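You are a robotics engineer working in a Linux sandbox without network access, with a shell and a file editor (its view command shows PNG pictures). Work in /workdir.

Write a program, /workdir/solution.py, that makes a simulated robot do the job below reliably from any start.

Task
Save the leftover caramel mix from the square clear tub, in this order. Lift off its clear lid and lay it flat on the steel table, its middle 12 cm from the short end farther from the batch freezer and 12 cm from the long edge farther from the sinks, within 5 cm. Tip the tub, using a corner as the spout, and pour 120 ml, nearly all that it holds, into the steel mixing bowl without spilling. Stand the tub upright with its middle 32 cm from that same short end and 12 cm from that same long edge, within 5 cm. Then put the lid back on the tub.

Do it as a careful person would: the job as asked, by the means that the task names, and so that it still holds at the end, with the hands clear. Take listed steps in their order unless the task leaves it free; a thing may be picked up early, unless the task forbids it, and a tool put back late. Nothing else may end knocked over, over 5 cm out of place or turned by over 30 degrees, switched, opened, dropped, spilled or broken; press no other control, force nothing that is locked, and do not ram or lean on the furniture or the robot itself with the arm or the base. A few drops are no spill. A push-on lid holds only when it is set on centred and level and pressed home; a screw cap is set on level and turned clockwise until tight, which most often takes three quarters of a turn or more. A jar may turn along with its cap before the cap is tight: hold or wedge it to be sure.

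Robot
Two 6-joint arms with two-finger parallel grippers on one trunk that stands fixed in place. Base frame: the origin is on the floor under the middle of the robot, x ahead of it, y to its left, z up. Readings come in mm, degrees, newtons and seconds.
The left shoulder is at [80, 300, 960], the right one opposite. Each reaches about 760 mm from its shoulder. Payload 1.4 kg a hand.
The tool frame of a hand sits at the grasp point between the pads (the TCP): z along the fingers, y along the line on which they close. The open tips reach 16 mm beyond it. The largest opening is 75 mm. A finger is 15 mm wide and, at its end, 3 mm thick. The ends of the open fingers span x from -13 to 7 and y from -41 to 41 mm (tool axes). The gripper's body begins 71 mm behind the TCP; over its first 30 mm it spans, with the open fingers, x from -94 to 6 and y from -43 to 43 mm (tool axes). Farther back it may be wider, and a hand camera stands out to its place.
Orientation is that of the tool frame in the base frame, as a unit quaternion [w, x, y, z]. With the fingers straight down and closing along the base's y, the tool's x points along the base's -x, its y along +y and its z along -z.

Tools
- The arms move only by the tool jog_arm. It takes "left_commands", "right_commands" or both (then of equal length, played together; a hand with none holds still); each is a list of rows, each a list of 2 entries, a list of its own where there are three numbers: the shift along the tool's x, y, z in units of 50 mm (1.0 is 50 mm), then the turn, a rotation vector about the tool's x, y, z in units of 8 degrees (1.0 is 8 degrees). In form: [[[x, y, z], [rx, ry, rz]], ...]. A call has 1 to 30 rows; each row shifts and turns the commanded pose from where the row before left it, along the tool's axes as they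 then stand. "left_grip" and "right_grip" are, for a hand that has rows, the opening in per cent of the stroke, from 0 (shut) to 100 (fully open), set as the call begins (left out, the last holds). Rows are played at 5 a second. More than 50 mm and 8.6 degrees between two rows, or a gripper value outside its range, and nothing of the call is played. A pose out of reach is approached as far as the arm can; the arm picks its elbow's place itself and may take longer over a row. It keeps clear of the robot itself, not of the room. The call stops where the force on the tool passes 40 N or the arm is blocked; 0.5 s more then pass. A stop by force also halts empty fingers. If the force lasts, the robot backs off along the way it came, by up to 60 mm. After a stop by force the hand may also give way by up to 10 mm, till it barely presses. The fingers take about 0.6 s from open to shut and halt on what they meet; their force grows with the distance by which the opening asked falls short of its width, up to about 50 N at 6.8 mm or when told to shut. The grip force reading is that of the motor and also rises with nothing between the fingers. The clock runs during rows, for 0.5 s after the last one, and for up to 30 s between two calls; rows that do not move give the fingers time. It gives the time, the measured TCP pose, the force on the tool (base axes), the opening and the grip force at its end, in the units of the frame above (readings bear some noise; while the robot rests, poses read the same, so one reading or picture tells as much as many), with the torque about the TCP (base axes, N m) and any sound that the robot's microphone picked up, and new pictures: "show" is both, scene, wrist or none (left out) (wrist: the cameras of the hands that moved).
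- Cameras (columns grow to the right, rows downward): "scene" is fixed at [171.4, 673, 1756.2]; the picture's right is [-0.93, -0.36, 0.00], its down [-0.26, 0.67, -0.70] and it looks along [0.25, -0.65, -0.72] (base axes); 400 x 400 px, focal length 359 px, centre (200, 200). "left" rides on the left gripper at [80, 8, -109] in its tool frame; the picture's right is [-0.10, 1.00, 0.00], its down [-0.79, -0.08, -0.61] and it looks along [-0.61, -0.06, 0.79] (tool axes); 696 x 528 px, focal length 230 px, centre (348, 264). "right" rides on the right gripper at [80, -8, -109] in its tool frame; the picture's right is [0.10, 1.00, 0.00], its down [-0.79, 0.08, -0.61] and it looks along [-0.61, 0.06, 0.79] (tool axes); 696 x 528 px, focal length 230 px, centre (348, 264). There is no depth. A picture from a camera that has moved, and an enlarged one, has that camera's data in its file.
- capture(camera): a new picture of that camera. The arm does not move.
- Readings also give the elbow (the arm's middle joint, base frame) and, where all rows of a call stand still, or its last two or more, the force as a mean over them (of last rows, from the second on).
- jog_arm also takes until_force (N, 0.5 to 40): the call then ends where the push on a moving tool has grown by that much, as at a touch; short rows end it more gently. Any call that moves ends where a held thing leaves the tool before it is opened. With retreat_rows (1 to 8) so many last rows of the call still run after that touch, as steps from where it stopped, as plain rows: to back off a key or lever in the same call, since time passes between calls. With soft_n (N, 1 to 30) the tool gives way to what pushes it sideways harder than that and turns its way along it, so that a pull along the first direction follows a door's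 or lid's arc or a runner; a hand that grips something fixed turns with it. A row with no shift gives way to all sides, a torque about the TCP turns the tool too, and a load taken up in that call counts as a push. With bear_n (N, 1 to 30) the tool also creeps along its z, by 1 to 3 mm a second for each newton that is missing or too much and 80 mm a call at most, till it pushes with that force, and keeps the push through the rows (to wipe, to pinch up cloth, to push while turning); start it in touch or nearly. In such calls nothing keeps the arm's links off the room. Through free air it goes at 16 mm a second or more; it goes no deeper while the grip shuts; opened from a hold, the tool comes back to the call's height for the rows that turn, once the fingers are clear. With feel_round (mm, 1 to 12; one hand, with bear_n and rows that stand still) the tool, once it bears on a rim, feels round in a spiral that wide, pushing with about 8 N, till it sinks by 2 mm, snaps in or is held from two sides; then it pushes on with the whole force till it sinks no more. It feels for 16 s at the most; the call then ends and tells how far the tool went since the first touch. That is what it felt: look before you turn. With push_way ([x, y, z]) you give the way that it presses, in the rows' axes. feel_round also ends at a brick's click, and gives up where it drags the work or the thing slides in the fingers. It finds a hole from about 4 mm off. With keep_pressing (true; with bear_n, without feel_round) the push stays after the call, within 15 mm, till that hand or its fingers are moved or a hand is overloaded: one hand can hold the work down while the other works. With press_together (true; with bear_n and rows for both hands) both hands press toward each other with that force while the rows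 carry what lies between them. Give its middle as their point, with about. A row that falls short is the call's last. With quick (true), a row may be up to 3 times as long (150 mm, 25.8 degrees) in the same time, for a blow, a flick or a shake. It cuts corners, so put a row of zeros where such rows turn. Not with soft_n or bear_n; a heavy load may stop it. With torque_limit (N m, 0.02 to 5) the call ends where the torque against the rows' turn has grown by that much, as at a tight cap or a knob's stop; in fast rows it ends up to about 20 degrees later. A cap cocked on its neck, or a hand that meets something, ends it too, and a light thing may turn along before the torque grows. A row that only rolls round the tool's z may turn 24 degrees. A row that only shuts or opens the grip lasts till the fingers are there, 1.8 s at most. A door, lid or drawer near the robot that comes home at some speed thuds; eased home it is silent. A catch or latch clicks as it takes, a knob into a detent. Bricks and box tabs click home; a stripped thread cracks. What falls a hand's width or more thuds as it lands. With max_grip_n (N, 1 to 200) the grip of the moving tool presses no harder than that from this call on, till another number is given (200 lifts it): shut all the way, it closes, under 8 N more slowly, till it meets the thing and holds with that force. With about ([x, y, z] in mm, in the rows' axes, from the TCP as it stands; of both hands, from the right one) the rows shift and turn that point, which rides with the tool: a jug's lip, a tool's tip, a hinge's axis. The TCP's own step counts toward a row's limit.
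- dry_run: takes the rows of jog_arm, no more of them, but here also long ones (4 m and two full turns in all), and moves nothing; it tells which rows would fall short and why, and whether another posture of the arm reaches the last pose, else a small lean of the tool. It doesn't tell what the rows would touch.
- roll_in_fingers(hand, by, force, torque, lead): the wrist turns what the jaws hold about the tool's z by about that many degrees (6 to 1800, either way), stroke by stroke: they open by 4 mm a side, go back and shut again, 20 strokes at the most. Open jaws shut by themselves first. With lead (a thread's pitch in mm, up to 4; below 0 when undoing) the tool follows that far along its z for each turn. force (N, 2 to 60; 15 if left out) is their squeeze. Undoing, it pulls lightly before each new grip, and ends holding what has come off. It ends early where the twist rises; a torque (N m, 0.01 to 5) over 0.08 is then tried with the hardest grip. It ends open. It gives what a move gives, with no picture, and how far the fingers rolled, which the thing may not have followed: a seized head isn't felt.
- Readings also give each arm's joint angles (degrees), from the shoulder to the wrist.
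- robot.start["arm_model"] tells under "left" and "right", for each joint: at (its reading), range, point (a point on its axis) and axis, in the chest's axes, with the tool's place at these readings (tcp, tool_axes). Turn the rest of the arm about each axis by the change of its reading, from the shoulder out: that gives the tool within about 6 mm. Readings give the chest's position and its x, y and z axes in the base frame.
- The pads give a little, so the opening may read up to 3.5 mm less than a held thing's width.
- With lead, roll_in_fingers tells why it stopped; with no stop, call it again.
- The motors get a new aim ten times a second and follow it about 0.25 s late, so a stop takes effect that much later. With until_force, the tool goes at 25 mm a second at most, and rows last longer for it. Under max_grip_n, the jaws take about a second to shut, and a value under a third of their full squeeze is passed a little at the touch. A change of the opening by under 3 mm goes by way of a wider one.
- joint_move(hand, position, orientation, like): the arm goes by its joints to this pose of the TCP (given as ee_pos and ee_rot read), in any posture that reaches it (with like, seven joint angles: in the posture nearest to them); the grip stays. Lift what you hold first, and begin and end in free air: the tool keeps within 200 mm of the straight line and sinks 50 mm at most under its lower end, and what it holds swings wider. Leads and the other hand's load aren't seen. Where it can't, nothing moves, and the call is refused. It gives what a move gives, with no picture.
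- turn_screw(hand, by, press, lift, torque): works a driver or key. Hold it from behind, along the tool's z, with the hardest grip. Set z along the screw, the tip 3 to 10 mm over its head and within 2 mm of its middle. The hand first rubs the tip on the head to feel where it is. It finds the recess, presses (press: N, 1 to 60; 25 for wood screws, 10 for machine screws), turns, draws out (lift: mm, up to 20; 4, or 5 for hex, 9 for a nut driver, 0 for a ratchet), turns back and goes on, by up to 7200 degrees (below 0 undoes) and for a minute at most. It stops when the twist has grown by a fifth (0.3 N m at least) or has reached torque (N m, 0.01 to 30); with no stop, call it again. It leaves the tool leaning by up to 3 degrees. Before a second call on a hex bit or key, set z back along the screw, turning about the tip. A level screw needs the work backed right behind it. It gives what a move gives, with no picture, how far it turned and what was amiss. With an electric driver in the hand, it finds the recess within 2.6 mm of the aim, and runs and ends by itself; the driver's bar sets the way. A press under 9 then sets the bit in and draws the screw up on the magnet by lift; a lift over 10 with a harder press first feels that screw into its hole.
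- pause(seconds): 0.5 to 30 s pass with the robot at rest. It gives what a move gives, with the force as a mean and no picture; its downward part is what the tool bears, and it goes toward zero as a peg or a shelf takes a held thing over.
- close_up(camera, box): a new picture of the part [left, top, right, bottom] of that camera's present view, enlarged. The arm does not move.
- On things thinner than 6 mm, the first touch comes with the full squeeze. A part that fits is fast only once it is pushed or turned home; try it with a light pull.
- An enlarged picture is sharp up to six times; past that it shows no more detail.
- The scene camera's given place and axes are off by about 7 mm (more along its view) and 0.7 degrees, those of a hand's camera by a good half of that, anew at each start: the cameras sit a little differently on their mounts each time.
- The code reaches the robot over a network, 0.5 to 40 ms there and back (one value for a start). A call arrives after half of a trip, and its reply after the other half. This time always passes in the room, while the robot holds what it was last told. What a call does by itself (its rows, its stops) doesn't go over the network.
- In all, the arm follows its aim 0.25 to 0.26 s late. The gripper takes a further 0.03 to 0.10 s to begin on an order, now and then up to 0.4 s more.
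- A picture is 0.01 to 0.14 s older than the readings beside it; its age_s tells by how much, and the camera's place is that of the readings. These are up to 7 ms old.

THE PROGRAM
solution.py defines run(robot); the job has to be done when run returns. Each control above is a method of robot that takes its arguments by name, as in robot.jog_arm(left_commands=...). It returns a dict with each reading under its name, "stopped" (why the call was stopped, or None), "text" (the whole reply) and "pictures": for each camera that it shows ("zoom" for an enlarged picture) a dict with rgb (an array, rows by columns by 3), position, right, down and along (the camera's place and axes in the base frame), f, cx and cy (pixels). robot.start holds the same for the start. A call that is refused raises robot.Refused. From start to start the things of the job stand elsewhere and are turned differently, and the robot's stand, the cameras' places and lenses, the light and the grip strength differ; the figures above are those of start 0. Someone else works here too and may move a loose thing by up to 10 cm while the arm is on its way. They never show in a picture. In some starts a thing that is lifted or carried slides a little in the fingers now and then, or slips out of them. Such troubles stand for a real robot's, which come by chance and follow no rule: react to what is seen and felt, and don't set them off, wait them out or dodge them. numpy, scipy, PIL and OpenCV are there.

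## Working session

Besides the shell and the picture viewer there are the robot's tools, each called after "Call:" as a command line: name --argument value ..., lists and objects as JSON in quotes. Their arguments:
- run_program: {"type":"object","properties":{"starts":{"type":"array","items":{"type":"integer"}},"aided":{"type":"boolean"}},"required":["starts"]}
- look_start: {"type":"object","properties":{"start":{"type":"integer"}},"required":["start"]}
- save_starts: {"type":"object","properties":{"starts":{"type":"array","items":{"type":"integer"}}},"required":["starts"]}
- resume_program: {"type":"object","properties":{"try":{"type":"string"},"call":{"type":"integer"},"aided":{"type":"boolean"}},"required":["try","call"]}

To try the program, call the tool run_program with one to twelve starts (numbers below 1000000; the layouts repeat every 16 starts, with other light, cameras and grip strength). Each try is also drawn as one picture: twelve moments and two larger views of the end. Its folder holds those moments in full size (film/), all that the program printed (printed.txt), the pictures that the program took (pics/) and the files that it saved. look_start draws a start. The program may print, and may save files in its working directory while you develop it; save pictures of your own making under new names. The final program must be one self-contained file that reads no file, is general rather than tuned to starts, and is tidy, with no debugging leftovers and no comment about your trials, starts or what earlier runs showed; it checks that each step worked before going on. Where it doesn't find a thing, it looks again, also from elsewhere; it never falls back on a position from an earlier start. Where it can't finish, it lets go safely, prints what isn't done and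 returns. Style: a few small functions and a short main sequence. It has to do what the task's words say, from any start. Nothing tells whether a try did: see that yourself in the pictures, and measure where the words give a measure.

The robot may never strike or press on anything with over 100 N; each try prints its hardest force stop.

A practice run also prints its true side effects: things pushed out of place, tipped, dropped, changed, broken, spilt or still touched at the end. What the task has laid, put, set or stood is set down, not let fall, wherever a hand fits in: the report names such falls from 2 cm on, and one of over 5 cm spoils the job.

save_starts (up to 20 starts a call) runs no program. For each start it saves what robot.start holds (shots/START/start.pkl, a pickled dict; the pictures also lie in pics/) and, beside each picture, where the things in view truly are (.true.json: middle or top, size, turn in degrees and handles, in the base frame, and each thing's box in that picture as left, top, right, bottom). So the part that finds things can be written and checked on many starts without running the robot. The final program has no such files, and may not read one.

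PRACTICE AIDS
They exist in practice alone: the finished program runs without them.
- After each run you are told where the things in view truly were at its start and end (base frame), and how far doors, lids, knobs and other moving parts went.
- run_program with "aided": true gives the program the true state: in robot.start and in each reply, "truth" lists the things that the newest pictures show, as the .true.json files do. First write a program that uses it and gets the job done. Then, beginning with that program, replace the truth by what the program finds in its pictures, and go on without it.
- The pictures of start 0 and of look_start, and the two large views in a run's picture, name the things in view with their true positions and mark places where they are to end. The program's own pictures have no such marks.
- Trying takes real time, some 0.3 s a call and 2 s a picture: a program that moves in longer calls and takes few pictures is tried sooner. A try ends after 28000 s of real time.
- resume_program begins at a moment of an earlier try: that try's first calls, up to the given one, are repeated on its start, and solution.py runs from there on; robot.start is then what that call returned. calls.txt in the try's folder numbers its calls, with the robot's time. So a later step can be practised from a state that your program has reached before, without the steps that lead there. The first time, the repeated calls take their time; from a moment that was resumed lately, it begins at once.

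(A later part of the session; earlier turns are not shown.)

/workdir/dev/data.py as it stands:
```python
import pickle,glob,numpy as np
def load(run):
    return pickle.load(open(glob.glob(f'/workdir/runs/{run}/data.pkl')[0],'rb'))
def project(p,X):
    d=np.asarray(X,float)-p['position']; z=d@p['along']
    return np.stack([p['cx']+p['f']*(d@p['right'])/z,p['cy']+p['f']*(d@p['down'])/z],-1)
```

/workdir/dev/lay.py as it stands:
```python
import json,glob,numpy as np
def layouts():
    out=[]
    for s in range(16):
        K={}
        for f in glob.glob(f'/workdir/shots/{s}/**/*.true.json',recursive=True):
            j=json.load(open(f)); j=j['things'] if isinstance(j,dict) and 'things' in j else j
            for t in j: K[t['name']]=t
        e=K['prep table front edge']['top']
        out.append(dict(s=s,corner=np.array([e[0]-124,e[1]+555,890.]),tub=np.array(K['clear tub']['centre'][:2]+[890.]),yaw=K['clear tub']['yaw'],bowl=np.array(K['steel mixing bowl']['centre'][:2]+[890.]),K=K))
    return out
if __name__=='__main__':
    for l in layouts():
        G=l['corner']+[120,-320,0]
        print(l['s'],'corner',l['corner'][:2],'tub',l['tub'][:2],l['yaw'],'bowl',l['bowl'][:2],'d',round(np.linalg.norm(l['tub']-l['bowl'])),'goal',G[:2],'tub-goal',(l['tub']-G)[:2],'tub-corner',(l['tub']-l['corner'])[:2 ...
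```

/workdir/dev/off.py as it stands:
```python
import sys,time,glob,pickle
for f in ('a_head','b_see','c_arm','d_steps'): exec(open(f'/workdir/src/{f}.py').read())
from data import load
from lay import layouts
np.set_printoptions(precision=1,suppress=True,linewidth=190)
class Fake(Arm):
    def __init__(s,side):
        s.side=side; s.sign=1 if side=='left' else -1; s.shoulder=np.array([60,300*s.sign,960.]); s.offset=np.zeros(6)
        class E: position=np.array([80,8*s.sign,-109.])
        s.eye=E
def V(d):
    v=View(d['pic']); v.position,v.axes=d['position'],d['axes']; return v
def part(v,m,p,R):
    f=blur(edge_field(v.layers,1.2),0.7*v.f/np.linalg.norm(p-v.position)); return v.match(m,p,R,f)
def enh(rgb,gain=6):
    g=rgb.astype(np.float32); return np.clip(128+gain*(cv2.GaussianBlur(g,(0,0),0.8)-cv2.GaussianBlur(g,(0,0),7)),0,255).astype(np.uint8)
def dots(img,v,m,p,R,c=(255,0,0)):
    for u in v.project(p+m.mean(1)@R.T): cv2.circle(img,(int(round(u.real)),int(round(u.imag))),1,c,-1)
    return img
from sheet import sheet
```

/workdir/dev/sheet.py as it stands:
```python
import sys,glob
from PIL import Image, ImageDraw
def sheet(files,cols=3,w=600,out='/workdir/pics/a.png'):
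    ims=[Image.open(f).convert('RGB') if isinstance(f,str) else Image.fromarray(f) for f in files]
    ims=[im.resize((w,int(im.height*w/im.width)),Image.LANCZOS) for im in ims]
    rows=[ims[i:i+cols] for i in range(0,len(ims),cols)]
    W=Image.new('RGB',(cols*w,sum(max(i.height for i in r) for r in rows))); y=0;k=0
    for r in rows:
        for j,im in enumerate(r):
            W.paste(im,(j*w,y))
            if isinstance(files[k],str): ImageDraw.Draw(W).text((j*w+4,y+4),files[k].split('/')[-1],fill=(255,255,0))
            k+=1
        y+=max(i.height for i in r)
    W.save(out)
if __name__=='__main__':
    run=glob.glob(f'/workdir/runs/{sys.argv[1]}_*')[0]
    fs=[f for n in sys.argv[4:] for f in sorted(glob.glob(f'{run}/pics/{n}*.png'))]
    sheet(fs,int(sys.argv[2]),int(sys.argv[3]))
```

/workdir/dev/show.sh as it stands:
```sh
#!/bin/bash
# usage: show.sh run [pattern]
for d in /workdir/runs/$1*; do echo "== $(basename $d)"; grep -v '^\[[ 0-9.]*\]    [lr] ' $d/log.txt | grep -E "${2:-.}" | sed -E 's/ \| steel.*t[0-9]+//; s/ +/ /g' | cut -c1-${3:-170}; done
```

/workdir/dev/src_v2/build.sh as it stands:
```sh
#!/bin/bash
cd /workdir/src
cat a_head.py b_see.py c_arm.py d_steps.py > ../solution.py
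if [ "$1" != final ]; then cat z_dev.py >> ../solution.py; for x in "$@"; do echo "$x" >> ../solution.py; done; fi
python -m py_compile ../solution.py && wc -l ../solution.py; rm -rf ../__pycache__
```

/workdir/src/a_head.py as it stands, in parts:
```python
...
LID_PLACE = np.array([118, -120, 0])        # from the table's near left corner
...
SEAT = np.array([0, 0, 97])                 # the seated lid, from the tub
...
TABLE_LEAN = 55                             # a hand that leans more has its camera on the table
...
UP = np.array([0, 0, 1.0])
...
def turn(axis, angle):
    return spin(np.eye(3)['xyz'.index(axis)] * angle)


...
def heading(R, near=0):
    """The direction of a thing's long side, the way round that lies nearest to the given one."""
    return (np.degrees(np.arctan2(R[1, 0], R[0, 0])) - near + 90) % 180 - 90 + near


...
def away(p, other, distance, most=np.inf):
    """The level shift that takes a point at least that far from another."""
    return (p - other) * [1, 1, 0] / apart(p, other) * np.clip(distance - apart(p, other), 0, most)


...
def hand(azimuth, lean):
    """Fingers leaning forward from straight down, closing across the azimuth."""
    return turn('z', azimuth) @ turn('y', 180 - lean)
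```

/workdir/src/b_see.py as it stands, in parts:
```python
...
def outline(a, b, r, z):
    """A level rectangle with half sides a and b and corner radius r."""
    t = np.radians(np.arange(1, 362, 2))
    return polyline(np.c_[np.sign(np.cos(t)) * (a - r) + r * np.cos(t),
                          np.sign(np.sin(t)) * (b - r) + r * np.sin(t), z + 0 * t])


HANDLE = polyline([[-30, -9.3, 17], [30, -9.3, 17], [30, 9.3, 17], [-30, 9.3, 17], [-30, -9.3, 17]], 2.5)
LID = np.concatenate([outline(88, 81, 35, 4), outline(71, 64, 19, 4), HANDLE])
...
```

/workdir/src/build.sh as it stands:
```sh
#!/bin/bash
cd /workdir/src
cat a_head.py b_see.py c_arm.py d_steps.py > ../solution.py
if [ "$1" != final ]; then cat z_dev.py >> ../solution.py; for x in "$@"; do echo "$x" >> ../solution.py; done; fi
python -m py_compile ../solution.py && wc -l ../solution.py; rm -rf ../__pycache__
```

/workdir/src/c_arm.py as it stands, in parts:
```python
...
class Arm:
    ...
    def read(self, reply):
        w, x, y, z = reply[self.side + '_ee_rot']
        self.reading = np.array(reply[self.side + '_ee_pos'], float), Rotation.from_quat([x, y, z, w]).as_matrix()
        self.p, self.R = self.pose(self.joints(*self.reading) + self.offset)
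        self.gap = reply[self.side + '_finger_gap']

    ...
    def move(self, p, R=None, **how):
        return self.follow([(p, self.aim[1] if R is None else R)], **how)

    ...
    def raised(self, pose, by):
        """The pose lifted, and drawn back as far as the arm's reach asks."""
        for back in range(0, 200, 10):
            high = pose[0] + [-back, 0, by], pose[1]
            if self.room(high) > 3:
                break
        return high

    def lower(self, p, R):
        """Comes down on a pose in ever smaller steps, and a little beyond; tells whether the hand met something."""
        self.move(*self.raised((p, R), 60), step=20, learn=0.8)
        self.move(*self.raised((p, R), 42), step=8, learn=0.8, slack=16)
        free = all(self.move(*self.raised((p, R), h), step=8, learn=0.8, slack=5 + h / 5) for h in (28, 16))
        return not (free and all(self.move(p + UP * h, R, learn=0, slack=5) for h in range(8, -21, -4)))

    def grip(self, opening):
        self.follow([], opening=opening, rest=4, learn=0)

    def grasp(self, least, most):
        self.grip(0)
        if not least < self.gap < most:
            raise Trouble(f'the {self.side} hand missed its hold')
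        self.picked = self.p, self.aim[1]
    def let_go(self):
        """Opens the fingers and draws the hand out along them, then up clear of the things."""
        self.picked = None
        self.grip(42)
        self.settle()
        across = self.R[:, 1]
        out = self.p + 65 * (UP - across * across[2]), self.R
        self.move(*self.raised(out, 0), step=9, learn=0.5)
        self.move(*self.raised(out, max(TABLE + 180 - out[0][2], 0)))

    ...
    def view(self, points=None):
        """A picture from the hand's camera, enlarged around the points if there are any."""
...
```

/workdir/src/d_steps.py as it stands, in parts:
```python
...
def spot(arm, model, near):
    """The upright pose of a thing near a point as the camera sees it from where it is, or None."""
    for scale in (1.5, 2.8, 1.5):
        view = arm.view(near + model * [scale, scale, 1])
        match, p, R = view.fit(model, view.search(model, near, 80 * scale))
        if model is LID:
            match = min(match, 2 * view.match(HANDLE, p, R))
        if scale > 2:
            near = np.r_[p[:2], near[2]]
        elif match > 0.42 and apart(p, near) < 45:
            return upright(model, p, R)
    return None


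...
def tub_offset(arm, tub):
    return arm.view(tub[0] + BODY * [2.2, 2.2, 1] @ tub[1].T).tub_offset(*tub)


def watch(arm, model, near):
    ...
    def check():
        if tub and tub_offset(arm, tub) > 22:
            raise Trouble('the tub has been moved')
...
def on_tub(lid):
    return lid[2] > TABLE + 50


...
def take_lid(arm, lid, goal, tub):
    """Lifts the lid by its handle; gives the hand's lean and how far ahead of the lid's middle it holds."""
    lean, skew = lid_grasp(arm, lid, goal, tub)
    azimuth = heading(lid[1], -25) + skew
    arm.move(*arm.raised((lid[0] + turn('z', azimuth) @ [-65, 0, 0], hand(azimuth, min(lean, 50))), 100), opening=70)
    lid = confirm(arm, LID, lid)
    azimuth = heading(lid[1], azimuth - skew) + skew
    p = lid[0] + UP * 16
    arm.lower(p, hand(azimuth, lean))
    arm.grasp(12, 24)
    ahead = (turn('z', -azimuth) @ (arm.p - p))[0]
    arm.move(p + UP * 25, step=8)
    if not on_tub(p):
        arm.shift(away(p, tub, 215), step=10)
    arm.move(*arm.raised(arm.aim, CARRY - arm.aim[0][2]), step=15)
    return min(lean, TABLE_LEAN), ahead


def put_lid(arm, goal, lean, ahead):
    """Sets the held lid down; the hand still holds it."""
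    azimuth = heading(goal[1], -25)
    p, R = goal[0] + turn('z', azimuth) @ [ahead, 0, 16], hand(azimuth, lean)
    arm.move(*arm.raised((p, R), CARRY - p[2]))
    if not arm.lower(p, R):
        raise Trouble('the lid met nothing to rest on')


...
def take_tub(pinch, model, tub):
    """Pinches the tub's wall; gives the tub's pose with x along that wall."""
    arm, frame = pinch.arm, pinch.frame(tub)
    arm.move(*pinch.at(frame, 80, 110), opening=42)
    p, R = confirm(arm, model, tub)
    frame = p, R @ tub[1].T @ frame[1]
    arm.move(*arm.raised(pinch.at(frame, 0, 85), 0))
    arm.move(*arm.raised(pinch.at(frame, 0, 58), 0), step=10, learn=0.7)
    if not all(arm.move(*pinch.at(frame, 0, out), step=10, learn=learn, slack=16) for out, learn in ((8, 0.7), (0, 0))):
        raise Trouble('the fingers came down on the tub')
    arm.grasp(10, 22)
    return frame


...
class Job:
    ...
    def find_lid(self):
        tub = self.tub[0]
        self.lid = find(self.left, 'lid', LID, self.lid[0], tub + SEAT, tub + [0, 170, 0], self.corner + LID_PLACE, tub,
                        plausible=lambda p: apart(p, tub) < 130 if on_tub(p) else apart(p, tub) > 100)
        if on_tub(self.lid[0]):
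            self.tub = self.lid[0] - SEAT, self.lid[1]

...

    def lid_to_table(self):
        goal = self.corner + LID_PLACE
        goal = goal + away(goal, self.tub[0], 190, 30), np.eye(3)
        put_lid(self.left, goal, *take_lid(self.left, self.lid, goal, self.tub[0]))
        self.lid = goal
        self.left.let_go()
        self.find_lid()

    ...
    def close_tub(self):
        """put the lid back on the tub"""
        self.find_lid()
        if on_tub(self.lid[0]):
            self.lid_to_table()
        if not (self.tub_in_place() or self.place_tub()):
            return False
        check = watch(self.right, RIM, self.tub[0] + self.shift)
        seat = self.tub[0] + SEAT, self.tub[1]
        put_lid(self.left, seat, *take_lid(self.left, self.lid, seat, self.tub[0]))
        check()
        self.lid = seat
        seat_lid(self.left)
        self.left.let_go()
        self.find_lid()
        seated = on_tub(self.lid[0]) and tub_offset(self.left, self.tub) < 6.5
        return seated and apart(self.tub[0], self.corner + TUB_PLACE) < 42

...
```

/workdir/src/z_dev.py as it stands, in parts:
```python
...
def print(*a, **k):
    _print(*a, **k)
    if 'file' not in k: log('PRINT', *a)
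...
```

View /workdir/pics/a.png

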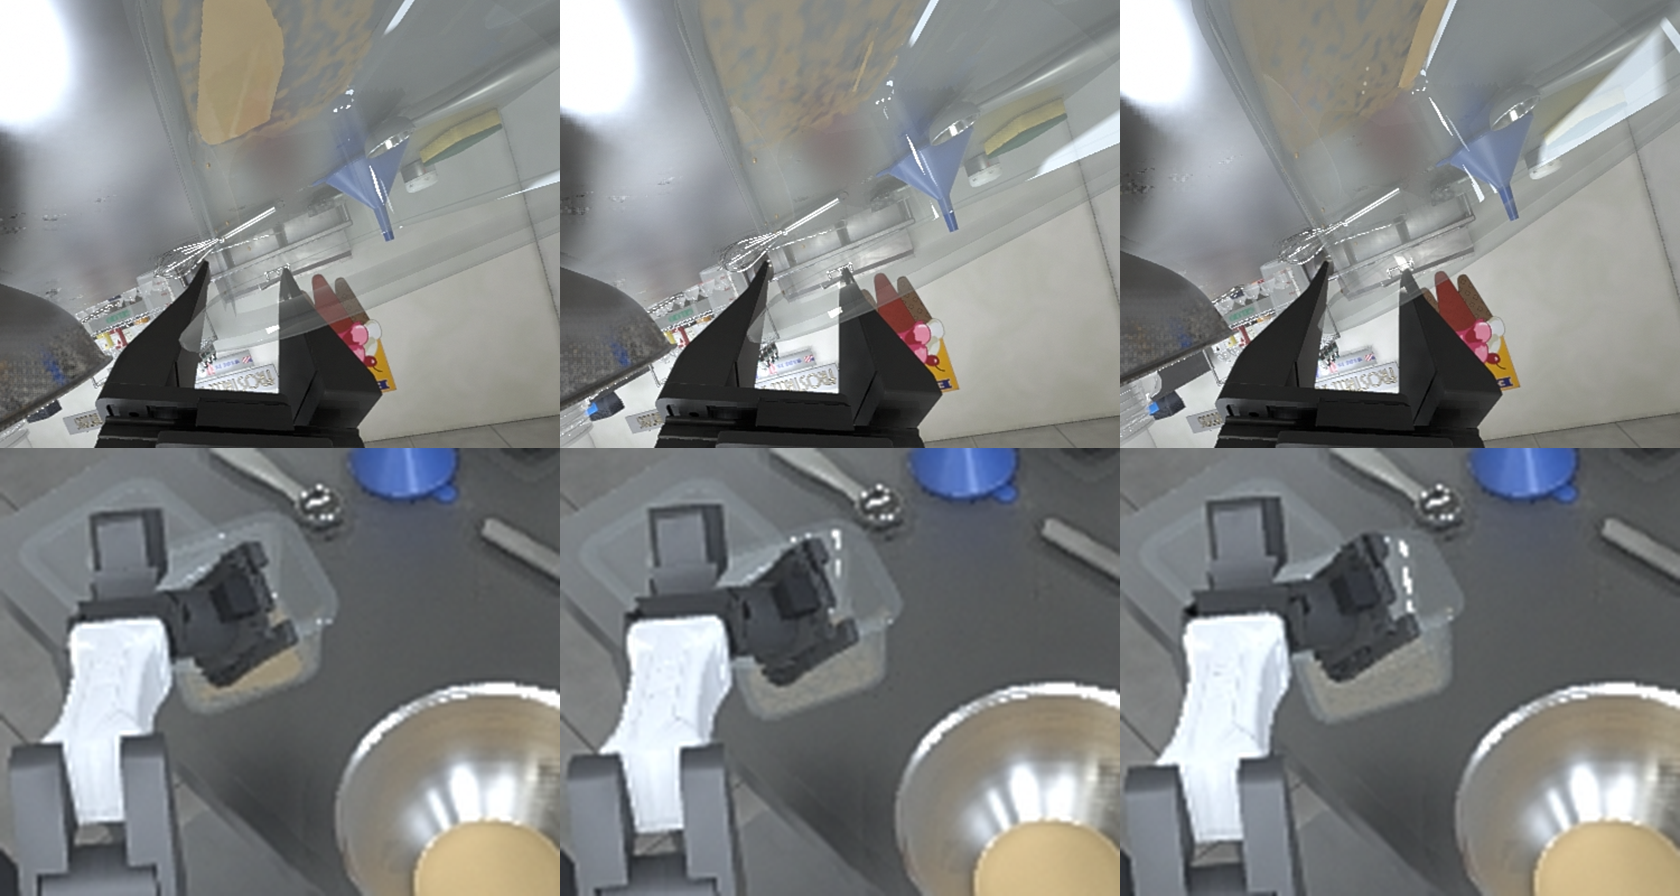

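```bash
cd /workdir; cat dev/vol.py | head -40; grep -rhoi '[^"]*ml[^a-z][^"]*' shots/0 --include=*.json | head -3
python - <<'E'
def sub(f,a,b):
    s=open(f).read(); assert s.count(a)==1,(f,a,s.count(a)); open(f,'w').write(s.replace(a,b))
C,D='src/c_arm.py','src/d_steps.py'
s=open(C).read(); a=s.index("    def lower("); b=s.index("    def grip(")
s=s[:a]+'''    def lower(self, p, R):
        """Comes down on a pose, and a little beyond if need be; tells whether the hand came to rest on something."""
        self.move(*self.raised((p, R), 64), step=20, learn=0.8)
        height, free = 48, self.move(*self.raised((p, R), 48), step=8, learn=0.7, slack=16)
        while height > -20:
            step, before = 12 if free and height > 12 else 4, self.p[2]
            height -= step
            goal = self.raised((p, R), height) if height > 12 else (p + UP * height, R)
            free = self.move(*goal, step=6, learn=0.7 * (free and height >= 12), slack=5 + max(height, 0) / 5)
            if not free and before - self.p[2] < step / 4:
                return True
        return False

'''+s[b:]
open(C,'w').write(s)
sub(C,"self.grip(42)","self.grip(66)")
sub(D,"opening=42)","opening=54)")
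sub(D,"tub_offset(arm, tub) > 22","tub_offset(arm, tub) > 30")
sub(D,"""        if model is LID:
            match = min(match, 2 * view.match(HANDLE, p, R))
""","""        if model is LID and view.match(HANDLE, p, R) < (0.1 if on_tub(p) else 0.3):
            match = 0
""")
sub(D,'''gives the hand's lean and how far ahead of the lid's middle it holds."""''','''gives the lean with which the hand is to set it down."""''')
sub(D,"    ahead = (turn('z', -azimuth) @ (arm.p - p))[0]\n","")
sub(D,"return min(lean, TABLE_LEAN), ahead","return min(lean, TABLE_LEAN)")
sub(D,"def put_lid(arm, goal, lean, ahead):","def put_lid(arm, goal, lean):")
sub(D,"""    azimuth = heading(goal[1], -25)
    p, R = goal[0] + turn('z', azimuth) @ [ahead, 0, 16], hand(azimuth, lean)
""","""    p, R = goal[0] + UP * 16, hand(heading(goal[1], -25), lean)
""")
sub(D,"self.lid[0], tub + SEAT, tub + [0, 170, 0], self.corner + LID_PLACE, tub,","self.lid[0], tub + [0, 170, 0], self.corner + LID_PLACE, tub + SEAT,")
sub(D,"""    def lid_to_table(self):
        goal = self.corner + LID_PLACE
        goal = goal + away(goal, self.tub[0], 190, 30), np.eye(3)
        put_lid(self.left, goal, *take_lid(self.left, self.lid, goal, self.tub[0]))
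        self.lid = goal
""","""    def move_lid(self, goal):
        \"\"\"Sets the lid down at a pose, still holding it. If it slips, it will be looked for on the table first.\"\"\"
        lid, self.lid = self.lid, (np.r_[self.lid[0][:2], self.corner[2]], self.lid[1])
        put_lid(self.left, goal, take_lid(self.left, lid, goal, self.tub[0]))

    def lid_to_table(self):
        goal = self.corner + LID_PLACE
        goal = goal + away(goal, self.tub[0], 190, 30), np.eye(3)
        self.move_lid(goal)
        self.lid = goal
""")
sub(D,"        put_lid(self.left, seat, *take_lid(self.left, self.lid, seat, self.tub[0]))\n","        self.move_lid(seat)\n")
E
src/build.sh "PEEK = True"
```

```text
import numpy as np
from kin import turn
def inside(x,y,z):
    hu=np.interp(z,[1.7,12.7,100],[59.5,66.5,73]); hv=hu-7; r=np.interp(z,[1.7,12.7,100],[10,16,20])
    dx=np.maximum(abs(x)-(hu-r),0); dy=np.maximum(abs(y)-(hv-r),0)
    return np.hypot(dx,dy)<r
x,y,z=np.meshgrid(np.arange(-75,75,1.)+.5,np.arange(-70,70,1.)+.5,np.arange(1.7,100,0.5)+.25)
k=inside(x,y,z); P=np.c_[x[k],y[k],z[k]]
print('fill',(P[:,2]<12.7).sum()*.5/1000,'cap',len(P)*.5/1000)
top=P[P[:,2]>99.4]
for th in range(50,92,2):
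    out=[]
    for yaw in (45,40,35):
        up=(turn('y',th)@turn('z',yaw))[2]
        out.append(((P@up)<(top@up).min()).sum()*.5/1000)
    print(th,np.round(out,1))
960 ../solution.py
```

Call:
run_program --starts '[0,1,3,6,7,9]' --aided true

```text
start 0: the program ran to its end; ended at 191 s after 153 calls; force stops 0; side effects: none; picture: runs/022_start0/film.png
truly, at the start (base frame, mm): pan lid middle [514.0, 12.0, 996.0], turned -8.0 degrees; prep table front edge top [504.0, -135.0, 890.0], turned -90.0 degrees; clear tub middle [514.0, 12.0, 940.0], turned -9.0 degrees; steel mixing bowl middle [530.0, -240.0, 952.0], turned -90.0 degrees; ice cream scoop middle [675.0, 260.0, 903.0], turned -86.0 degrees
truly, at the end (base frame, mm): pan lid middle [506.0, 101.0, 996.0], turned -19.0 degrees; prep table front edge top [504.0, -135.0, 890.0], turned -90.0 degrees; clear tub middle [506.0, 101.0, 940.0], turned -18.0 degrees; steel mixing bowl middle [530.0, -241.0, 952.0], turned -91.0 degrees
truly, parts that move: kitchen scale tare button slides from 0 (shut) to 2 (open) mm: -0 at the start, -0 to -0 on the way, -0 at the end
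Done.

start 1: the program ran to its end; ended at 212 s after 155 calls; force stops 0; side effects: none; picture: runs/022_start1/film.png
truly, at the start (base frame, mm): pan lid middle [594.0, 71.0, 996.0], turned -178.0 degrees; prep table front edge top [654.0, -85.0, 890.0], turned -90.0 degrees; clear tub middle [594.0, 71.0, 940.0], turned -178.0 degrees; steel mixing bowl middle [639.0, -260.0, 952.0], turned -83.0 degrees; ice cream scoop middle [825.0, 310.0, 903.0], turned -86.0 degrees
truly, at the end (base frame, mm): pan lid middle [630.0, 130.0, 996.0], turned 155.0 degrees; prep table front edge top [654.0, -85.0, 890.0], turned -90.0 degrees; clear tub middle [629.0, 130.0, 940.0], turned 155.0 degrees; steel mixing bowl middle [639.0, -260.0, 952.0], turned -83.0 degrees
truly, parts that move: kitchen scale tare button slides from 0 (shut) to 2 (open) mm: -0 at the start, -0 to -0 on the way, -0 at the end
Done.

start 3: the program ran to its end; ended at 185 s after 147 calls; force stops 0; side effects: none; picture: runs/022_start3/film.png
truly, at the start (base frame, mm): pan lid middle [560.0, 54.0, 996.0], turned 175.0 degrees; prep table front edge top [454.0, -135.0, 890.0], turned -90.0 degrees; clear tub middle [560.0, 54.0, 940.0], turned 175.0 degrees; steel mixing bowl middle [440.0, -279.0, 952.0], turned -89.0 degrees; ice cream scoop middle [625.0, 260.0, 903.0], turned -86.0 degrees
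truly, at the end (base frame, mm): pan lid middle [457.0, 100.0, 996.0], turned 160.0 degrees; prep table front edge top [454.0, -135.0, 890.0], turned -90.0 degrees; clear tub middle [457.0, 102.0, 940.0], turned 160.0 degrees; steel mixing bowl middle [440.0, -279.0, 952.0], turned -89.0 degrees
truly, parts that move: kitchen scale tare button slides from 0 (shut) to 2 (open) mm: -0 at the start, -0 to -0 on the way, -0 at the end
Done.

start 6: the program ran to its end; ended at 181 s after 143 calls; force stops 0; side effects: none; picture: runs/022_start6/film.png
truly, at the start (base frame, mm): pan lid middle [430.0, -33.0, 996.0], turned 172.0 degrees; prep table front edge top [454.0, -185.0, 890.0], turned -90.0 degrees; clear tub middle [430.0, -33.0, 940.0], turned 172.0 degrees; steel mixing bowl middle [442.0, -298.0, 952.0], turned -91.0 degrees; ice cream scoop middle [625.0, 210.0, 903.0], turned -86.0 degrees
truly, at the end (base frame, mm): pan lid middle [452.0, 48.0, 996.0], turned 160.0 degrees; prep table front edge top [454.0, -185.0, 890.0], turned -90.0 degrees; clear tub middle [452.0, 49.0, 940.0], turned 160.0 degrees; steel mixing bowl middle [442.0, -298.0, 952.0], turned -92.0 degrees
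truly, parts that move: kitchen scale tare button slides from 0 (shut) to 2 (open) mm: -0 at the start, -0 to -0 on the way, -0 at the end
Done.

start 7: the program ran to its end; ended at 186 s after 148 calls; force stops 0; side effects: none; picture: runs/022_start7/film.png
truly, at the start (base frame, mm): pan lid middle [452.0, 83.0, 996.0], turned 173.0 degrees; prep table front edge top [504.0, -85.0, 890.0], turned -90.0 degrees; clear tub middle [452.0, 83.0, 940.0], turned 173.0 degrees; steel mixing bowl middle [485.0, -267.0, 952.0], turned 95.0 degrees; ice cream scoop middle [675.0, 310.0, 903.0], turned -86.0 degrees
truly, at the end (base frame, mm): pan lid middle [504.0, 150.0, 996.0], turned 160.0 degrees; prep table front edge top [504.0, -85.0, 890.0], turned -90.0 degrees; clear tub middle [503.0, 150.0, 940.0], turned 160.0 degrees; steel mixing bowl middle [485.0, -267.0, 952.0], turned 95.0 degrees
truly, parts that move: kitchen scale tare button slides from 0 (shut) to 2 (open) mm: -0 at the start, -0 to -0 on the way, -0 at the end
Done.

start 9: the program ran to its end; ended at 266 s after 199 calls; force stops 0; side effects: none; picture: runs/022_start9/film.png
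truly, at the start (base frame, mm): pan lid middle [555.0, -7.0, 996.0], turned -174.0 degrees; prep table front edge top [504.0, -135.0, 890.0], turned -90.0 degrees; clear tub middle [555.0, -7.0, 940.0], turned -174.0 degrees; steel mixing bowl middle [495.0, -253.0, 952.0], turned 179.0 degrees; ice cream scoop middle [675.0, 260.0, 903.0], turned -86.0 degrees
truly, at the end (base frame, mm): pan lid middle [503.0, 107.0, 998.0], turned 157.0 degrees; prep table front edge top [504.0, -135.0, 890.0], turned -90.0 degrees; clear tub middle [512.0, 101.0, 940.0], turned 157.0 degrees; steel mixing bowl middle [492.0, -264.0, 952.0], turned 179.0 degrees
truly, parts that move: kitchen scale tare button slides from 0 (shut) to 2 (open) mm: -0 at the start, -0 to -0 on the way, -0 at the end
Trouble: the fingers came down on the tub
Done.
```

```bash
cd /workdir; dev/show.sh 022 'POOL|OFFSET|TRUE (seat|let_go)|PRINT' 130 | sed -E 's/\{.foot.*//' | grep -v -E '^\[ ?[0-9]+ [0-9.]+\] OFFSET [0-9]+ [0-9]\.[0-9] pan l \[[0-9, ]+899' ; f(){ sed -E 's/ \| steel/ | b/; s/ +/ /g' | cut -c1-190; }; grep -v '^\[[ 0-9.]*\]    [lr] ' runs/022_start9/log.txt | awk -F'[][ ]+' '$2>=48 && $2<=125' | grep -v confirm | f
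```

```text
== 022_start0
[ 50 56.2] TRUE let_go pan l [506, 303, 899] y0 t0 | clear [514, 12, 940] y-9 t0 tcp [510.5 299.4 911.4]
[ 89 113.9] POOL 7.2 pan l [506, 303, 899] y0 t0 | clear [482, -142, 1138] y-10 t47 
[102 128.4] TRUE let_go pan l [506, 303, 899] y0 t0 | clear [506, 94, 940] y-20 t0 tcp [504.4 45.7 974.8]
[140 172.2] OFFSET 22 13.4 pan l [510, 98, 999] y-20 t0 | clear [507, 94, 940] y-19 t0
[142 174.7] TRUE seat_lid pan l [510, 98, 998] y-20 t1 | clear [507, 94, 940] y-19 t0 tcp [ 517.8 93.5 1011.6]
[144 179.7] TRUE seat_lid pan l [506, 100, 996] y-19 t0 | clear [506, 101, 940] y-18 t0 tcp [ 521.5 93.8 1008.9]
[146 181.7] TRUE let_go pan l [506, 101, 996] y-19 t0 | clear [506, 101, 940] y-18 t0 tcp [ 522.1 94. 1009.1]
[151 186.8] OFFSET 24 1.5 pan l [506, 101, 996] y-19 t0 | clear [506, 101, 940] y-18 t0
[153 191.4] PRINT Done.
== 022_start1
[ 48 54.2] TRUE let_go pan l [653, 342, 899] y-179 t0 | clear [593, 71, 940] y-178 t0 tcp [653.7 347.9 915.4]
[ 70 83.1] OFFSET 14 14.2 pan l [653, 342, 899] y-179 t0 | clear [594, 73, 941] y-178 t1
[ 87 114.8] POOL 29.4 pan l [653, 342, 899] y-179 t0 | clear [599, -136, 1127] y158 t39 
[ 96 134.5] POOL 10.4 pan l [653, 342, 899] y-179 t0 | clear [599, -137, 1129] y158 t39 
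[105 147.5] TRUE let_go pan l [653, 342, 899] y-179 t0 | clear [628, 128, 940] y154 t0 tcp [ 625.3 69.2 1001.4]
[142 192.4] OFFSET 22 21.2 pan l [628, 128, 997] y154 t0 | clear [628, 128, 940] y154 t0
[144 194.2] TRUE seat_lid pan l [628, 128, 996] y154 t0 | clear [628, 128, 940] y154 t0 tcp [ 632. 130.3 1013. ]
[146 199.2] TRUE seat_lid pan l [630, 130, 996] y155 t0 | clear [629, 130, 940] y155 t0 tcp [ 634.5 131.7 1012.3]
[148 201.2] TRUE let_go pan l [630, 130, 996] y155 t0 | clear [629, 130, 940] y155 t0 tcp [ 634.7 131.9 1011.9]
[153 206.4] OFFSET 24 3.4 pan l [630, 130, 996] y155 t0 | clear [629, 130, 940] y155 t0
[155 211.8] PRINT Done.
== 022_start3
[ 44 50.1] TRUE let_go pan l [452, 300, 899] y179 t0 | clear [560, 54, 940] y175 t0 tcp [461.6 295. 912.5]
[ 83 108.5] POOL 10.1 pan l [452, 300, 899] y179 t0 | clear [406, -165, 1146] y159 t46 
[ 98 124.3] TRUE let_go pan l [452, 300, 899] y179 t0 | clear [450, 108, 940] y161 t0 tcp [449.9 50.3 980. ]
[134 166.7] OFFSET 22 2.1 pan l [453, 107, 996] y160 t0 | clear [452, 108, 940] y160 t0
[136 168.8] TRUE seat_lid pan l [453, 107, 996] y160 t0 | clear [452, 108, 940] y160 t0 tcp [ 461.6 100. 1011.2]
[138 173.8] TRUE seat_lid pan l [458, 104, 996] y160 t0 | clear [457, 105, 940] y160 t0 tcp [ 464.7 99.5 1010.7]
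[140 175.3] TRUE let_go pan l [457, 100, 996] y160 t0 | clear [457, 102, 940] y160 t0 tcp [ 464.9 99.6 1010.7]
[145 180.3] OFFSET 24 1.5 pan l [457, 100, 996] y160 t0 | clear [457, 102, 940] y160 t0
[147 184.9] PRINT Done.
== 022_start6
[ 43 50.4] TRUE let_go pan l [448, 243, 899] y179 t0 | clear [430, -37, 940] y172 t0 tcp [450.1 247.3 913.8]
[ 82 106.8] POOL 11.5 pan l [448, 243, 899] y180 t0 | clear [416, -180, 1138] y154 t45 
[ 95 121.3] TRUE let_go pan l [448, 243, 899] y180 t0 | clear [450, 55, 940] y160 t0 tcp [447.8 0. 978.8]
[130 162.3] OFFSET 22 3.0 pan l [446, 48, 999] y159 t0 | clear [450, 55, 940] y160 t0
[132 164.7] TRUE seat_lid pan l [446, 48, 998] y159 t1 | clear [450, 55, 940] y160 t0 tcp [ 455.9 51.7 1014.4]
[134 169.7] TRUE seat_lid pan l [452, 47, 996] y160 t0 | clear [452, 49, 940] y160 t0 tcp [ 457.9 52. 1011.5]
[136 171.2] TRUE let_go pan l [453, 48, 996] y160 t0 | clear [452, 49, 940] y160 t0 tcp [ 456.7 51.5 1011.5]
[141 176.2] OFFSET 24 1.5 pan l [452, 48, 996] y160 t0 | clear [452, 49, 940] y160 t0
[143 180.9] PRINT Done.
== 022_start7
[ 47 51.8] TRUE let_go pan l [500, 348, 899] y180 t0 | clear [452, 83, 940] y173 t0 tcp [490.1 349.3 914.9]
[ 86 109.3] POOL 13.8 pan l [500, 348, 899] y180 t0 | clear [453, -150, 1138] y156 t44 
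[ 98 123.6] TRUE let_go pan l [500, 348, 899] y180 t0 | clear [503, 151, 940] y159 t0 tcp [489.5 94. 998.4]
[135 166.3] OFFSET 22 1.5 pan l [504, 152, 1000] y160 t3 | clear [503, 151, 940] y159 t0
[137 168.7] TRUE seat_lid pan l [504, 152, 996] y159 t0 | clear [503, 151, 940] y159 t0 tcp [ 498.1 150.8 1016.9]
[139 173.7] TRUE seat_lid pan l [504, 149, 996] y160 t0 | clear [503, 150, 940] y160 t0 tcp [ 498.4 150.5 1012.2]
[141 176.1] TRUE let_go pan l [504, 150, 996] y160 t0 | clear [503, 150, 940] y160 t0 tcp [ 498.9 151.1 1011.7]
[146 181.1] OFFSET 24 4.7 pan l [504, 150, 996] y160 t0 | clear [503, 150, 940] y160 t0
[148 185.6] PRINT Done.
== 022_start9
[ 47 53.9] TRUE let_go pan l [501, 298, 899] y180 t0 | clear [554, -7, 940] y-174 t0 tcp [514.7 301.7 916. ]
[ 60 71.5] OFFSET 11 12.9 pan l [501, 298, 899] y180 t0 | clear [554, -7, 940] y-174 t0
[ 72 88.9] TRUE let_go pan l [501, 298, 899] y180 t0 | clear [554, 16, 940] y-175 t0 tcp [574.8 93.2 960.6]
[ 83 103.0] OFFSET 18 12.9 pan l [501, 298, 899] y180 t0 | clear [554, 16, 940] y-175 t0
[ 88 111.0] PRINT Trouble: the fingers came down on the tub
[ 91 113.6] TRUE let_go pan l [501, 298, 899] y180 t0 | clear [554, 16, 940] y-175 t0 tcp [591.8 -39.1 997.5]
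[103 132.4] OFFSET 25 12.9 pan l [501, 298, 899] y180 t0 | clear [554, 16, 940] y-175 t0
[112 142.7] OFFSET 28 15.9 pan l [501, 298, 899] y180 t0 | clear [556, 13, 940] y-176 t0
[129 173.2] POOL 25.5 pan l [501, 298, 899] y180 t0 | clear [456, -144, 1141] y159 t40 
[138 192.8] POOL 11.1 pan l [501, 298, 899] y180 t0 | clear [457, -144, 1138] y159 t40 
[149 205.7] TRUE let_go pan l [501, 298, 899] y180 t0 | clear [512, 100, 940] y157 t0 tcp [514.5 48.9 989.9]
[186 247.8] OFFSET 36 3.0 pan l [484, 113, 999] y156 t1 | clear [512, 100, 940] y157 t0
[188 249.6] TRUE seat_lid pan l [484, 113, 998] y156 t2 | clear [512, 100, 940] y157 t0 tcp [ 527.4 104.2 1012.3]
[190 254.5] TRUE seat_lid pan l [501, 104, 998] y157 t1 | clear [512, 101, 940] y157 t0 tcp [ 531.1 105.6 1011.7]
[192 256.2] TRUE let_go pan l [503, 107, 998] y157 t1 | clear [512, 101, 940] y157 t0 tcp [ 530.3 105.5 1011.5]
[197 261.3] OFFSET 38 5.4 pan l [503, 107, 998] y157 t1 | clear [512, 101, 940] y157 t0
[199 265.5] PRINT Done.
[ 51 59.4] FIT 6 find.spot LID 0.74 hd 0.77 [512.8 302.5 892.5] h-0 err [11.8 4.5 2.5] yaw -0.0
[ 53 62.6] FIT 7 find.spot FULL_TUB 0.61 [568.5 -0.8 894.4] h5 err [14.5 6.2 4.4] yaw -1.1
[ 55 66.2] FIT 8 watch.spot FULL_TUB 0.62 [570.6 -1.1 888.2] h6 err [16.6 5.9 -1.8] yaw -0.2
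[ 57 69.0] FIT 9 find.spot BOWL 0.78 [ 526.6 -255.9 888.2] h75 err [31.6 -2.9 -1.3] yaw 76.1
[ 59 71.5] FIT 10 find.spot FULL_TUB 0.68 [576.2 0.4 892.3] h6 err [22.2 7.4 2.3] yaw 0.5
[ 60 71.5] OFFSET 11 12.9 pan l [501, 298, 899] y180 t0 | clear [554, -7, 940] y-174 t0 | b [495, -253, 952] y179 t0
[ 69 85.5] TRUE grasp pan l [501, 298, 899] y180 t0 | clear [554, -7, 942] y-174 t2 | b [495, -253, 952] y179 t0 tcp [572.7 58. 964.2]
[ 72 88.9] TRUE let_go pan l [501, 298, 899] y180 t0 | clear [554, 16, 940] y-175 t0 | b [495, -253, 952] y179 t0 tcp [574.8 93.2 960.6]
[ 76 93.9] FIT 14 find.spot FULL_TUB 0.63 [567. 22.7 894.4] h4 err [13. 6.7 4.4] yaw -1.2
[ 78 97.3] FIT 15 watch.spot FULL_TUB 0.61 [571.2 22.2 887.7] h5 err [17.2 6.2 -2.3] yaw -0.4
[ 80 100.1] FIT 16 find.spot BOWL 0.75 [ 526.3 -255. 886.6] h-84 err [31.3 -2. -2.9] yaw -83.2
[ 82 103.0] FIT 17 find.spot FULL_TUB 0.68 [575.5 24.6 893.5] h5 err [21.5 8.6 3.5] yaw 0.1
[ 83 103.0] OFFSET 18 12.9 pan l [501, 298, 899] y180 t0 | clear [554, 16, 940] y-175 t0 | b [495, -253, 952] y179 t0
[ 88 111.0] PRINT Trouble: the fingers came down on the tub
[ 91 113.6] TRUE let_go pan l [501, 298, 899] y180 t0 | clear [554, 16, 940] y-175 t0 | b [497, -249, 959] y179 t10 tcp [591.8 -39.1 997.5]
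[ 96 123.0] FIT 21 find.spot FULL_TUB 0.64 [568.1 23.3 894.6] h4 err [14.1 7.3 4.6] yaw -0.8
[ 98 126.8] FIT 22 watch.spot FULL_TUB 0.61 [570.8 20. 887.4] h5 err [16.8 4. -2.6] yaw 0.0
[100 129.7] FIT 23 find.spot BOWL 0.80 [ 521.6 -258.5 890.4] h-88 err [29.6 5.5 0.9] yaw -87.0
[102 132.4] FIT 24 find.spot FULL_TUB 0.63 [575.1 24.4 893.4] h5 err [21.1 8.4 3.4] yaw -0.2
[103 132.4] OFFSET 25 12.9 pan l [501, 298, 899] y180 t0 | clear [554, 16, 940] y-175 t0 | b [492, -264, 952] y179 t0
[111 142.7] TRUE grasp pan l [501, 298, 899] y180 t0 | clear [556, 13, 940] y-176 t0 | b [492, -264, 952] y179 t0 tcp [587.6 -40.5 967.4]
[112 142.7] OFFSET 28 15.9 pan l [501, 298, 899] y180 t0 | clear [556, 13, 940] y-176 t0 | b [492, -264, 952] y179 t0
[120 154.2] FIT 29 hold_over_bowl.spot BOWL 0.58 [ 514.8 -265.7 884.6] h41 err [22.8 -1.7 -4.9] yaw 42.0
```

```bash
cd /workdir; f(){ sed -E 's/ \| steel.*t[0-9]+//; s/ +/ /g' | cut -c1-150; }; awk -F'[][ ]+' '$2>=84 && $2<=93' runs/022_start9/log.txt | f; echo ...; awk -F'[][ ]+' '$2>=153 && $2<=197' runs/022_start9/log.txt | f; cd dev; cat > t22.py <<'E'
exec(open('off.py').read())
D=load('022_start9'); ims=[]
d=D[38]; v=V(d); _,p,R=d['result']; ims.append(v.rgb); ims.append(dots(dots(enh(v.rgb,4),v,LID,p+SEAT,R),v,outline(67,60,20,6),p,R,(0,0,255)))
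d=D[36]; ims.append(d['pic']['rgb'])
sheet(ims,3,600)
E
python t22.py
```

```text
[ 84 106.2] r empty_tub take_tub [ 513.1 -86.8 1066.6] err [-2.4 -0.3 -9.8] rot [-0.5 0.5 0.7] gap 54.1 room 63
[ 85 106.2] FIT 19 take_tub.confirm FULL_TUB 0.52 [571.7 15.9 896.2] h5 err [17.7 -0.1 6.2] yaw 0.3
[ 85 106.2] FIT 20 take_tub.confirm FULL_TUB 0.54 [571.6 16.3 894.9] h4 err [17.6 0.3 4.9] yaw -1.0
[ 86 108.1] r empty_tub take_tub [ 586.2 -78.3 1045.1] err [-2.4 -2.6 5.7] rot [ 0.4 -0.5 -0.4] gap 54.1 room 47
[ 87 109.2] r empty_tub take_tub [ 585.5 -67.3 1020.4] err [ 1.1 -2.5 8.8] rot [-0.1 -0.8 0.2] gap 54.1 room 51
[ 88 111.0] r empty_tub take_tub [584.1 -47. 974.8] err [ 8. 7.1 22.7] rot [ 2.2 -3.5 0.4] gap 53.9 room 57
[ 88 111.0] PRINT Trouble: the fingers came down on the tub
[ 89 112.3] l withdraw withdraw [ 275. 266.1 1197.4] err [-2.2 1.3 -3.4] rot [0.3 0.7 0.2] gap 66.1 room 6
[ 90 113.6] r withdraw let_go [584.1 -47. 974.8] err [ 7.7 7.9 22.7] rot [ 2. -3.5 0.3] gap 65.6 room 57
[ 91 113.6] TRUE let_go pan l [501, 298, 899] y180 t0 | clear [554, 16, 940] y-175 t0 tcp [591.8 -39.1 997.5]
[ 92 115.5] r withdraw let_go [ 594.4 -64.4 1050.2] err [ -6.2 -1.1 -41.5] rot [-1.9 5.2 -0.2] gap 65.7 room 48
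[ 93 116.2] r withdraw let_go [ 594.4 -64.4 1070. ] err [ 1.8 -2.2 -19.5] rot [-0.9 2.4 -0.4] gap 65.7 room 43
...
[153 214.4] l find_tub find [ 391.7 144.6 1160.8] err [-5.5 1.3 -3.7] rot [0.6 1. 0.2] gap 66.1 room 13
[154 214.4] FIT 30 find.spot RIM 0.58 [525.8 105.3 892.8] h-23 err [13.8 5.3 2.8] yaw -0.1
[155 217.1] l find_lid find [ 419.6 293.1 1105.2] err [ 3.5 -4.1 4.1] rot [ 0. -1.3 -0.2] gap 66.1 room 12
[156 217.1] FIT 31 find.spot LID 0.74 hd 0.77 [512.6 303.8 892.1] h0 err [11.6 5.8 2.1] yaw 0.1
[157 219.8] l find_tub find [ 404.4 146.4 1160.8] err [ 0.5 4.9 -5.8] rot [0.1 1. 0.1] gap 66.1 room 12
[158 219.8] FIT 32 find.spot RIM 0.55 [525.9 105.9 892.5] h-23 err [13.9 5.9 2.5] yaw -0.2
[159 221.6] r close_tub watch [ 272.1 -257.8 1196.3] err [-1.2 0.4 3.1] rot [ 0.2 -0.7 0.2] gap 65.7 room 6
[160 221.6] FIT 33 watch.spot RIM 0.58 [545.9 106. 888.3] h-23 err [33.9 6. -1.7] yaw 0.2
[161 224.3] l move_lid take_lid [447.6 303.8 992.1] err [ 4.8 -3.5 10.1] rot [ 0.2 -0.9 0. ] gap 70.0 room 59
[162 224.3] FIT 34 take_lid.confirm LID 0.59 hd 0.60 [511.4 304.8 891.9] h0 err [10.4 6.8 1.9] yaw 0.4
[162 224.3] FIT 35 take_lid.confirm LID 0.59 hd 0.60 [511.5 304.8 891.9] h0 err [10.5 6.8 1.9] yaw 0.3
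[163 226.2] l take_lid lower [511.4 304.8 971.9] err [-5.6 -0.2 -6.6] rot [-0.2 1.2 -0.2] gap 70.0 room 63
[164 227.1] l take_lid lower [511.4 304.8 955.9] err [5. 0. 6.] rot [-0.1 -1.1 0.1] gap 70.0 room 67
[165 228.1] l take_lid lower [511.4 304.8 943.9] err [1.3 0.6 0.5] rot [-0. -0.2 0.1] gap 70.0 room 65
[166 229.0] l take_lid lower [511.4 304.8 931.9] err [0.6 0.8 0.7] rot [-0. -0.2 0.1] gap 70.0 room 63
[167 229.9] l take_lid lower [511.4 304.8 919.9] err [-0.3 0.5 0.3] rot [-0. -0. 0.1] gap 70.0 room 62
[168 230.6] l take_lid lower [511.4 304.8 915.9] err [0.3 0.2 0.4] rot [-0. -0. 0.1] gap 70.0 room 61
[169 231.3] l take_lid lower [511.4 304.8 911.9] err [0.5 0.8 0.5] rot [-0. -0.2 0.1] gap 70.0 room 61
[170 232.0] l take_lid lower [511.4 304.8 907.9] err [2.5 0.3 4.1] rot [ 0. -0.9 -0. ] gap 70.0 room 60
[171 232.7] l take_lid lower [511.4 304.8 903.9] err [ 6.6 -0.4 8. ] rot [ 0.1 -1.8 0. ] gap 70.0 room 60
[172 234.4] l take_lid grasp [511.4 304.8 903.9] err [7. 0.4 7.8] rot [ 0.1 -2. 0. ] gap 17.4 room 60
[173 234.4] TRUE grasp pan l [474, 301, 899] y179 t0 | clear [512, 100, 940] y157 t0 tcp [518.4 305.2 911.7]
[174 235.8] l move_lid take_lid [511.4 304.8 932.9] err [ -5.5 -0.2 -16.7] rot [0.1 2.2 0.1] gap 17.4 room 64
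[175 236.7] l move_lid take_lid [510.3 320.4 932.9] err [ 1.1 -1. 1.2] rot [ 0.1 -0. 0.2] gap 17.4 room 63
[176 239.0] l move_lid take_lid [ 510.3 320.4 1053. ] err [-0.5 -0.3 -0.6] rot [ 0.1 -0.2 0.2] gap 17.4 room 45
[176 239.0] PUT [525.9 105.9 989.5] -23 (45,)
[177 241.3] l put_lid put_lid [ 525.9 105.9 1053. ] err [1.8 3.5 7.7] rot [-0.4 -0.7 -0.5] gap 17.4 room 41
[178 242.0] l put_lid lower [ 525.9 105.9 1069.5] err [-0.9 -0.1 -0.7] rot [ 0. -0.4 -0.2] gap 17.4 room 36
[179 242.9] l put_lid lower [ 525.9 105.9 1053.5] err [-0.1 -0.4 1.6] rot [0.2 0.6 0. ] gap 17.4 room 41
[180 243.9] l put_lid lower [ 525.9 105.9 1041.5] err [-0.3 -0.4 -6.9] rot [ 0.5 0.9 -0. ] gap 17.4 room 44
[181 244.8] l put_lid lower [ 525.9 105.9 1029.5] err [ 0.4 -0. -3.6] rot [0.2 0.4 0. ] gap 17.4 room 47
[182 245.7] l put_lid lower [ 525.9 105.9 1017.5] err [-0.8 -0.5 -0.9] rot [0.2 0.3 0. ] gap 17.4 room 50
[183 246.4] l put_lid lower [ 525.9 105.9 1013.5] err [-0.1 -0.5 -0.7] rot [-0.1 -0.2 0.1] gap 17.4 room 51
[184 247.1] l put_lid lower [ 525.9 105.9 1009.5] err [-0.1 -0.4 2.6] rot [-0.3 -0.5 0.1] gap 17.4 room 52
[185 247.8] l put_lid lower [ 525.9 105.9 1005.5] err [ 1.7 -2. 6.9] rot [-0.7 -1.2 0.2] gap 17.4 room 53
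[186 247.8] OFFSET 36 3.0 pan l [484, 113, 999] y156 t1 | clear [512, 100, 940] y157 t0
[187 249.6] l close_tub seat_lid [ 525.9 105.9 1005.5] err [ 1.5 -1.7 6.8] rot [-0.8 -1.3 0.2] gap 25.7 room 53
[188 249.6] TRUE seat_lid pan l [484, 113, 998] y156 t2 | clear [512, 100, 940] y157 t0 tcp [ 527.4 104.2 1012.3]
[189 254.5] l close_tub seat_lid [ 525.9 105.9 1001.5] err [ 5.2 -0.3 10.2] rot [-0.9 -2.1 0.2] gap 25.7 room 53
[190 254.5] TRUE seat_lid pan l [501, 104, 998] y157 t1 | clear [512, 101, 940] y157 t0 tcp [ 531.1 105.6 1011.7]
[191 256.2] l close_tub let_go [ 525.9 105.9 1001.5] err [ 4.4 -0.4 9.9] rot [-1. -2.1 0.1] gap 65.7 room 53
[192 256.2] TRUE let_go pan l [503, 107, 998] y157 t1 | clear [512, 101, 940] y157 t0 tcp [ 530.3 105.5 1011.5]
[193 258.4] l close_tub let_go [ 530.3 105.6 1076.5] err [-3.8 0.8 2.6] rot [-0.1 -0.5 0. ] gap 65.7 room 37
[194 259.1] l close_tub let_go [ 530.3 105.6 1076.5] err [-1. 0.1 0.6] rot [ 0. 0.1 -0. ] gap 65.7 room 37
[195 261.3] l find_lid find [ 389.8 153. 1170.9] err [ 3.4 -1.8 -2.6] rot [ 0.1 0.3 -0.2] gap 65.7 room 18
[196 261.3] FIT 37 find.spot LID 0.51 hd 0.27 [521.8 111. 992.6] h-23 err [18.8 4. 3.6] yaw -0.0
[197 261.3] OFFSET 38 5.4 pan l [503, 107, 998] y157 t1 | clear [512, 101, 940] y157 t0
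```

View /workdir/pics/a.png

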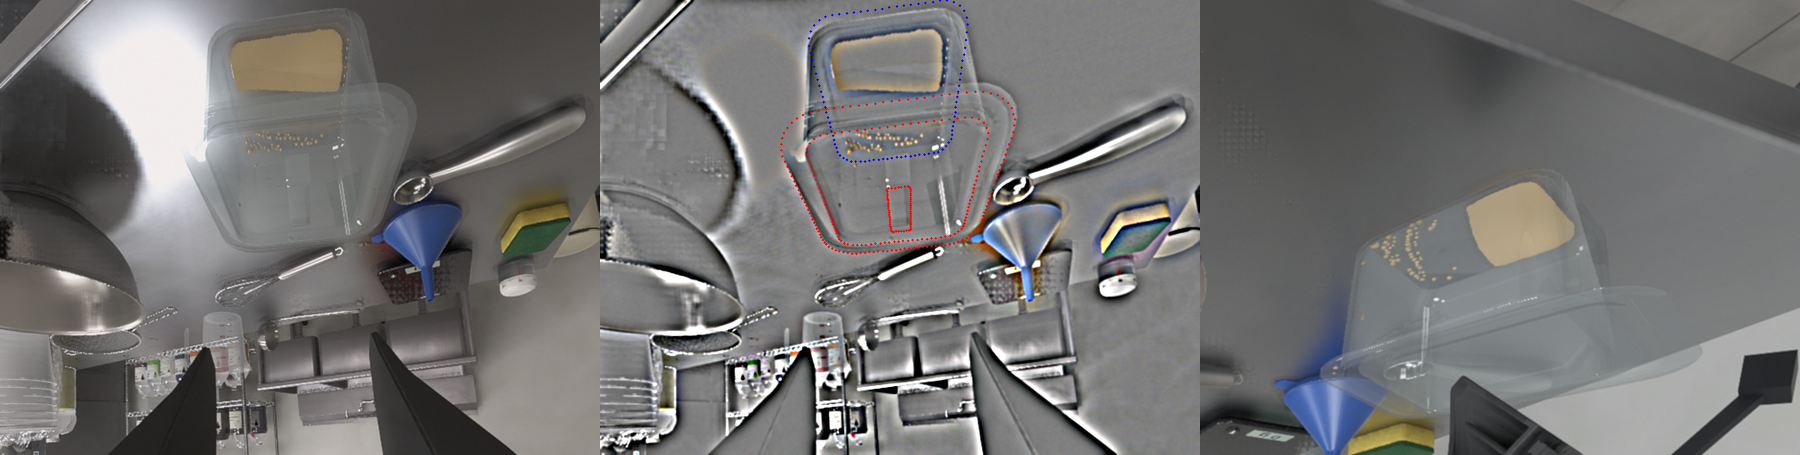

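```bash
cd /workdir/dev; cat > t23.py <<'E'
exec(open('off.py').read())
ims=[]
for r in ('019_start0','019_start12','019_start4','019_start8'):
    n=0
    for k,d in enumerate(load(r)):
        if d['who']=='probe' and d['name']=='LID' and d['where'][-1]=='grasp' and d['result'][1][2]<950:
            n+=1
            if n>2: continue
            v=V(d); _,p,R=d['result']; ims.append(v.rgb[:330]); ims.append(dots(enh(v.rgb,4),v,LID,p,R)[:330])
print(len(ims)); sheet(ims[:8],2,700)
E
python t23.py
```

```text
8
```

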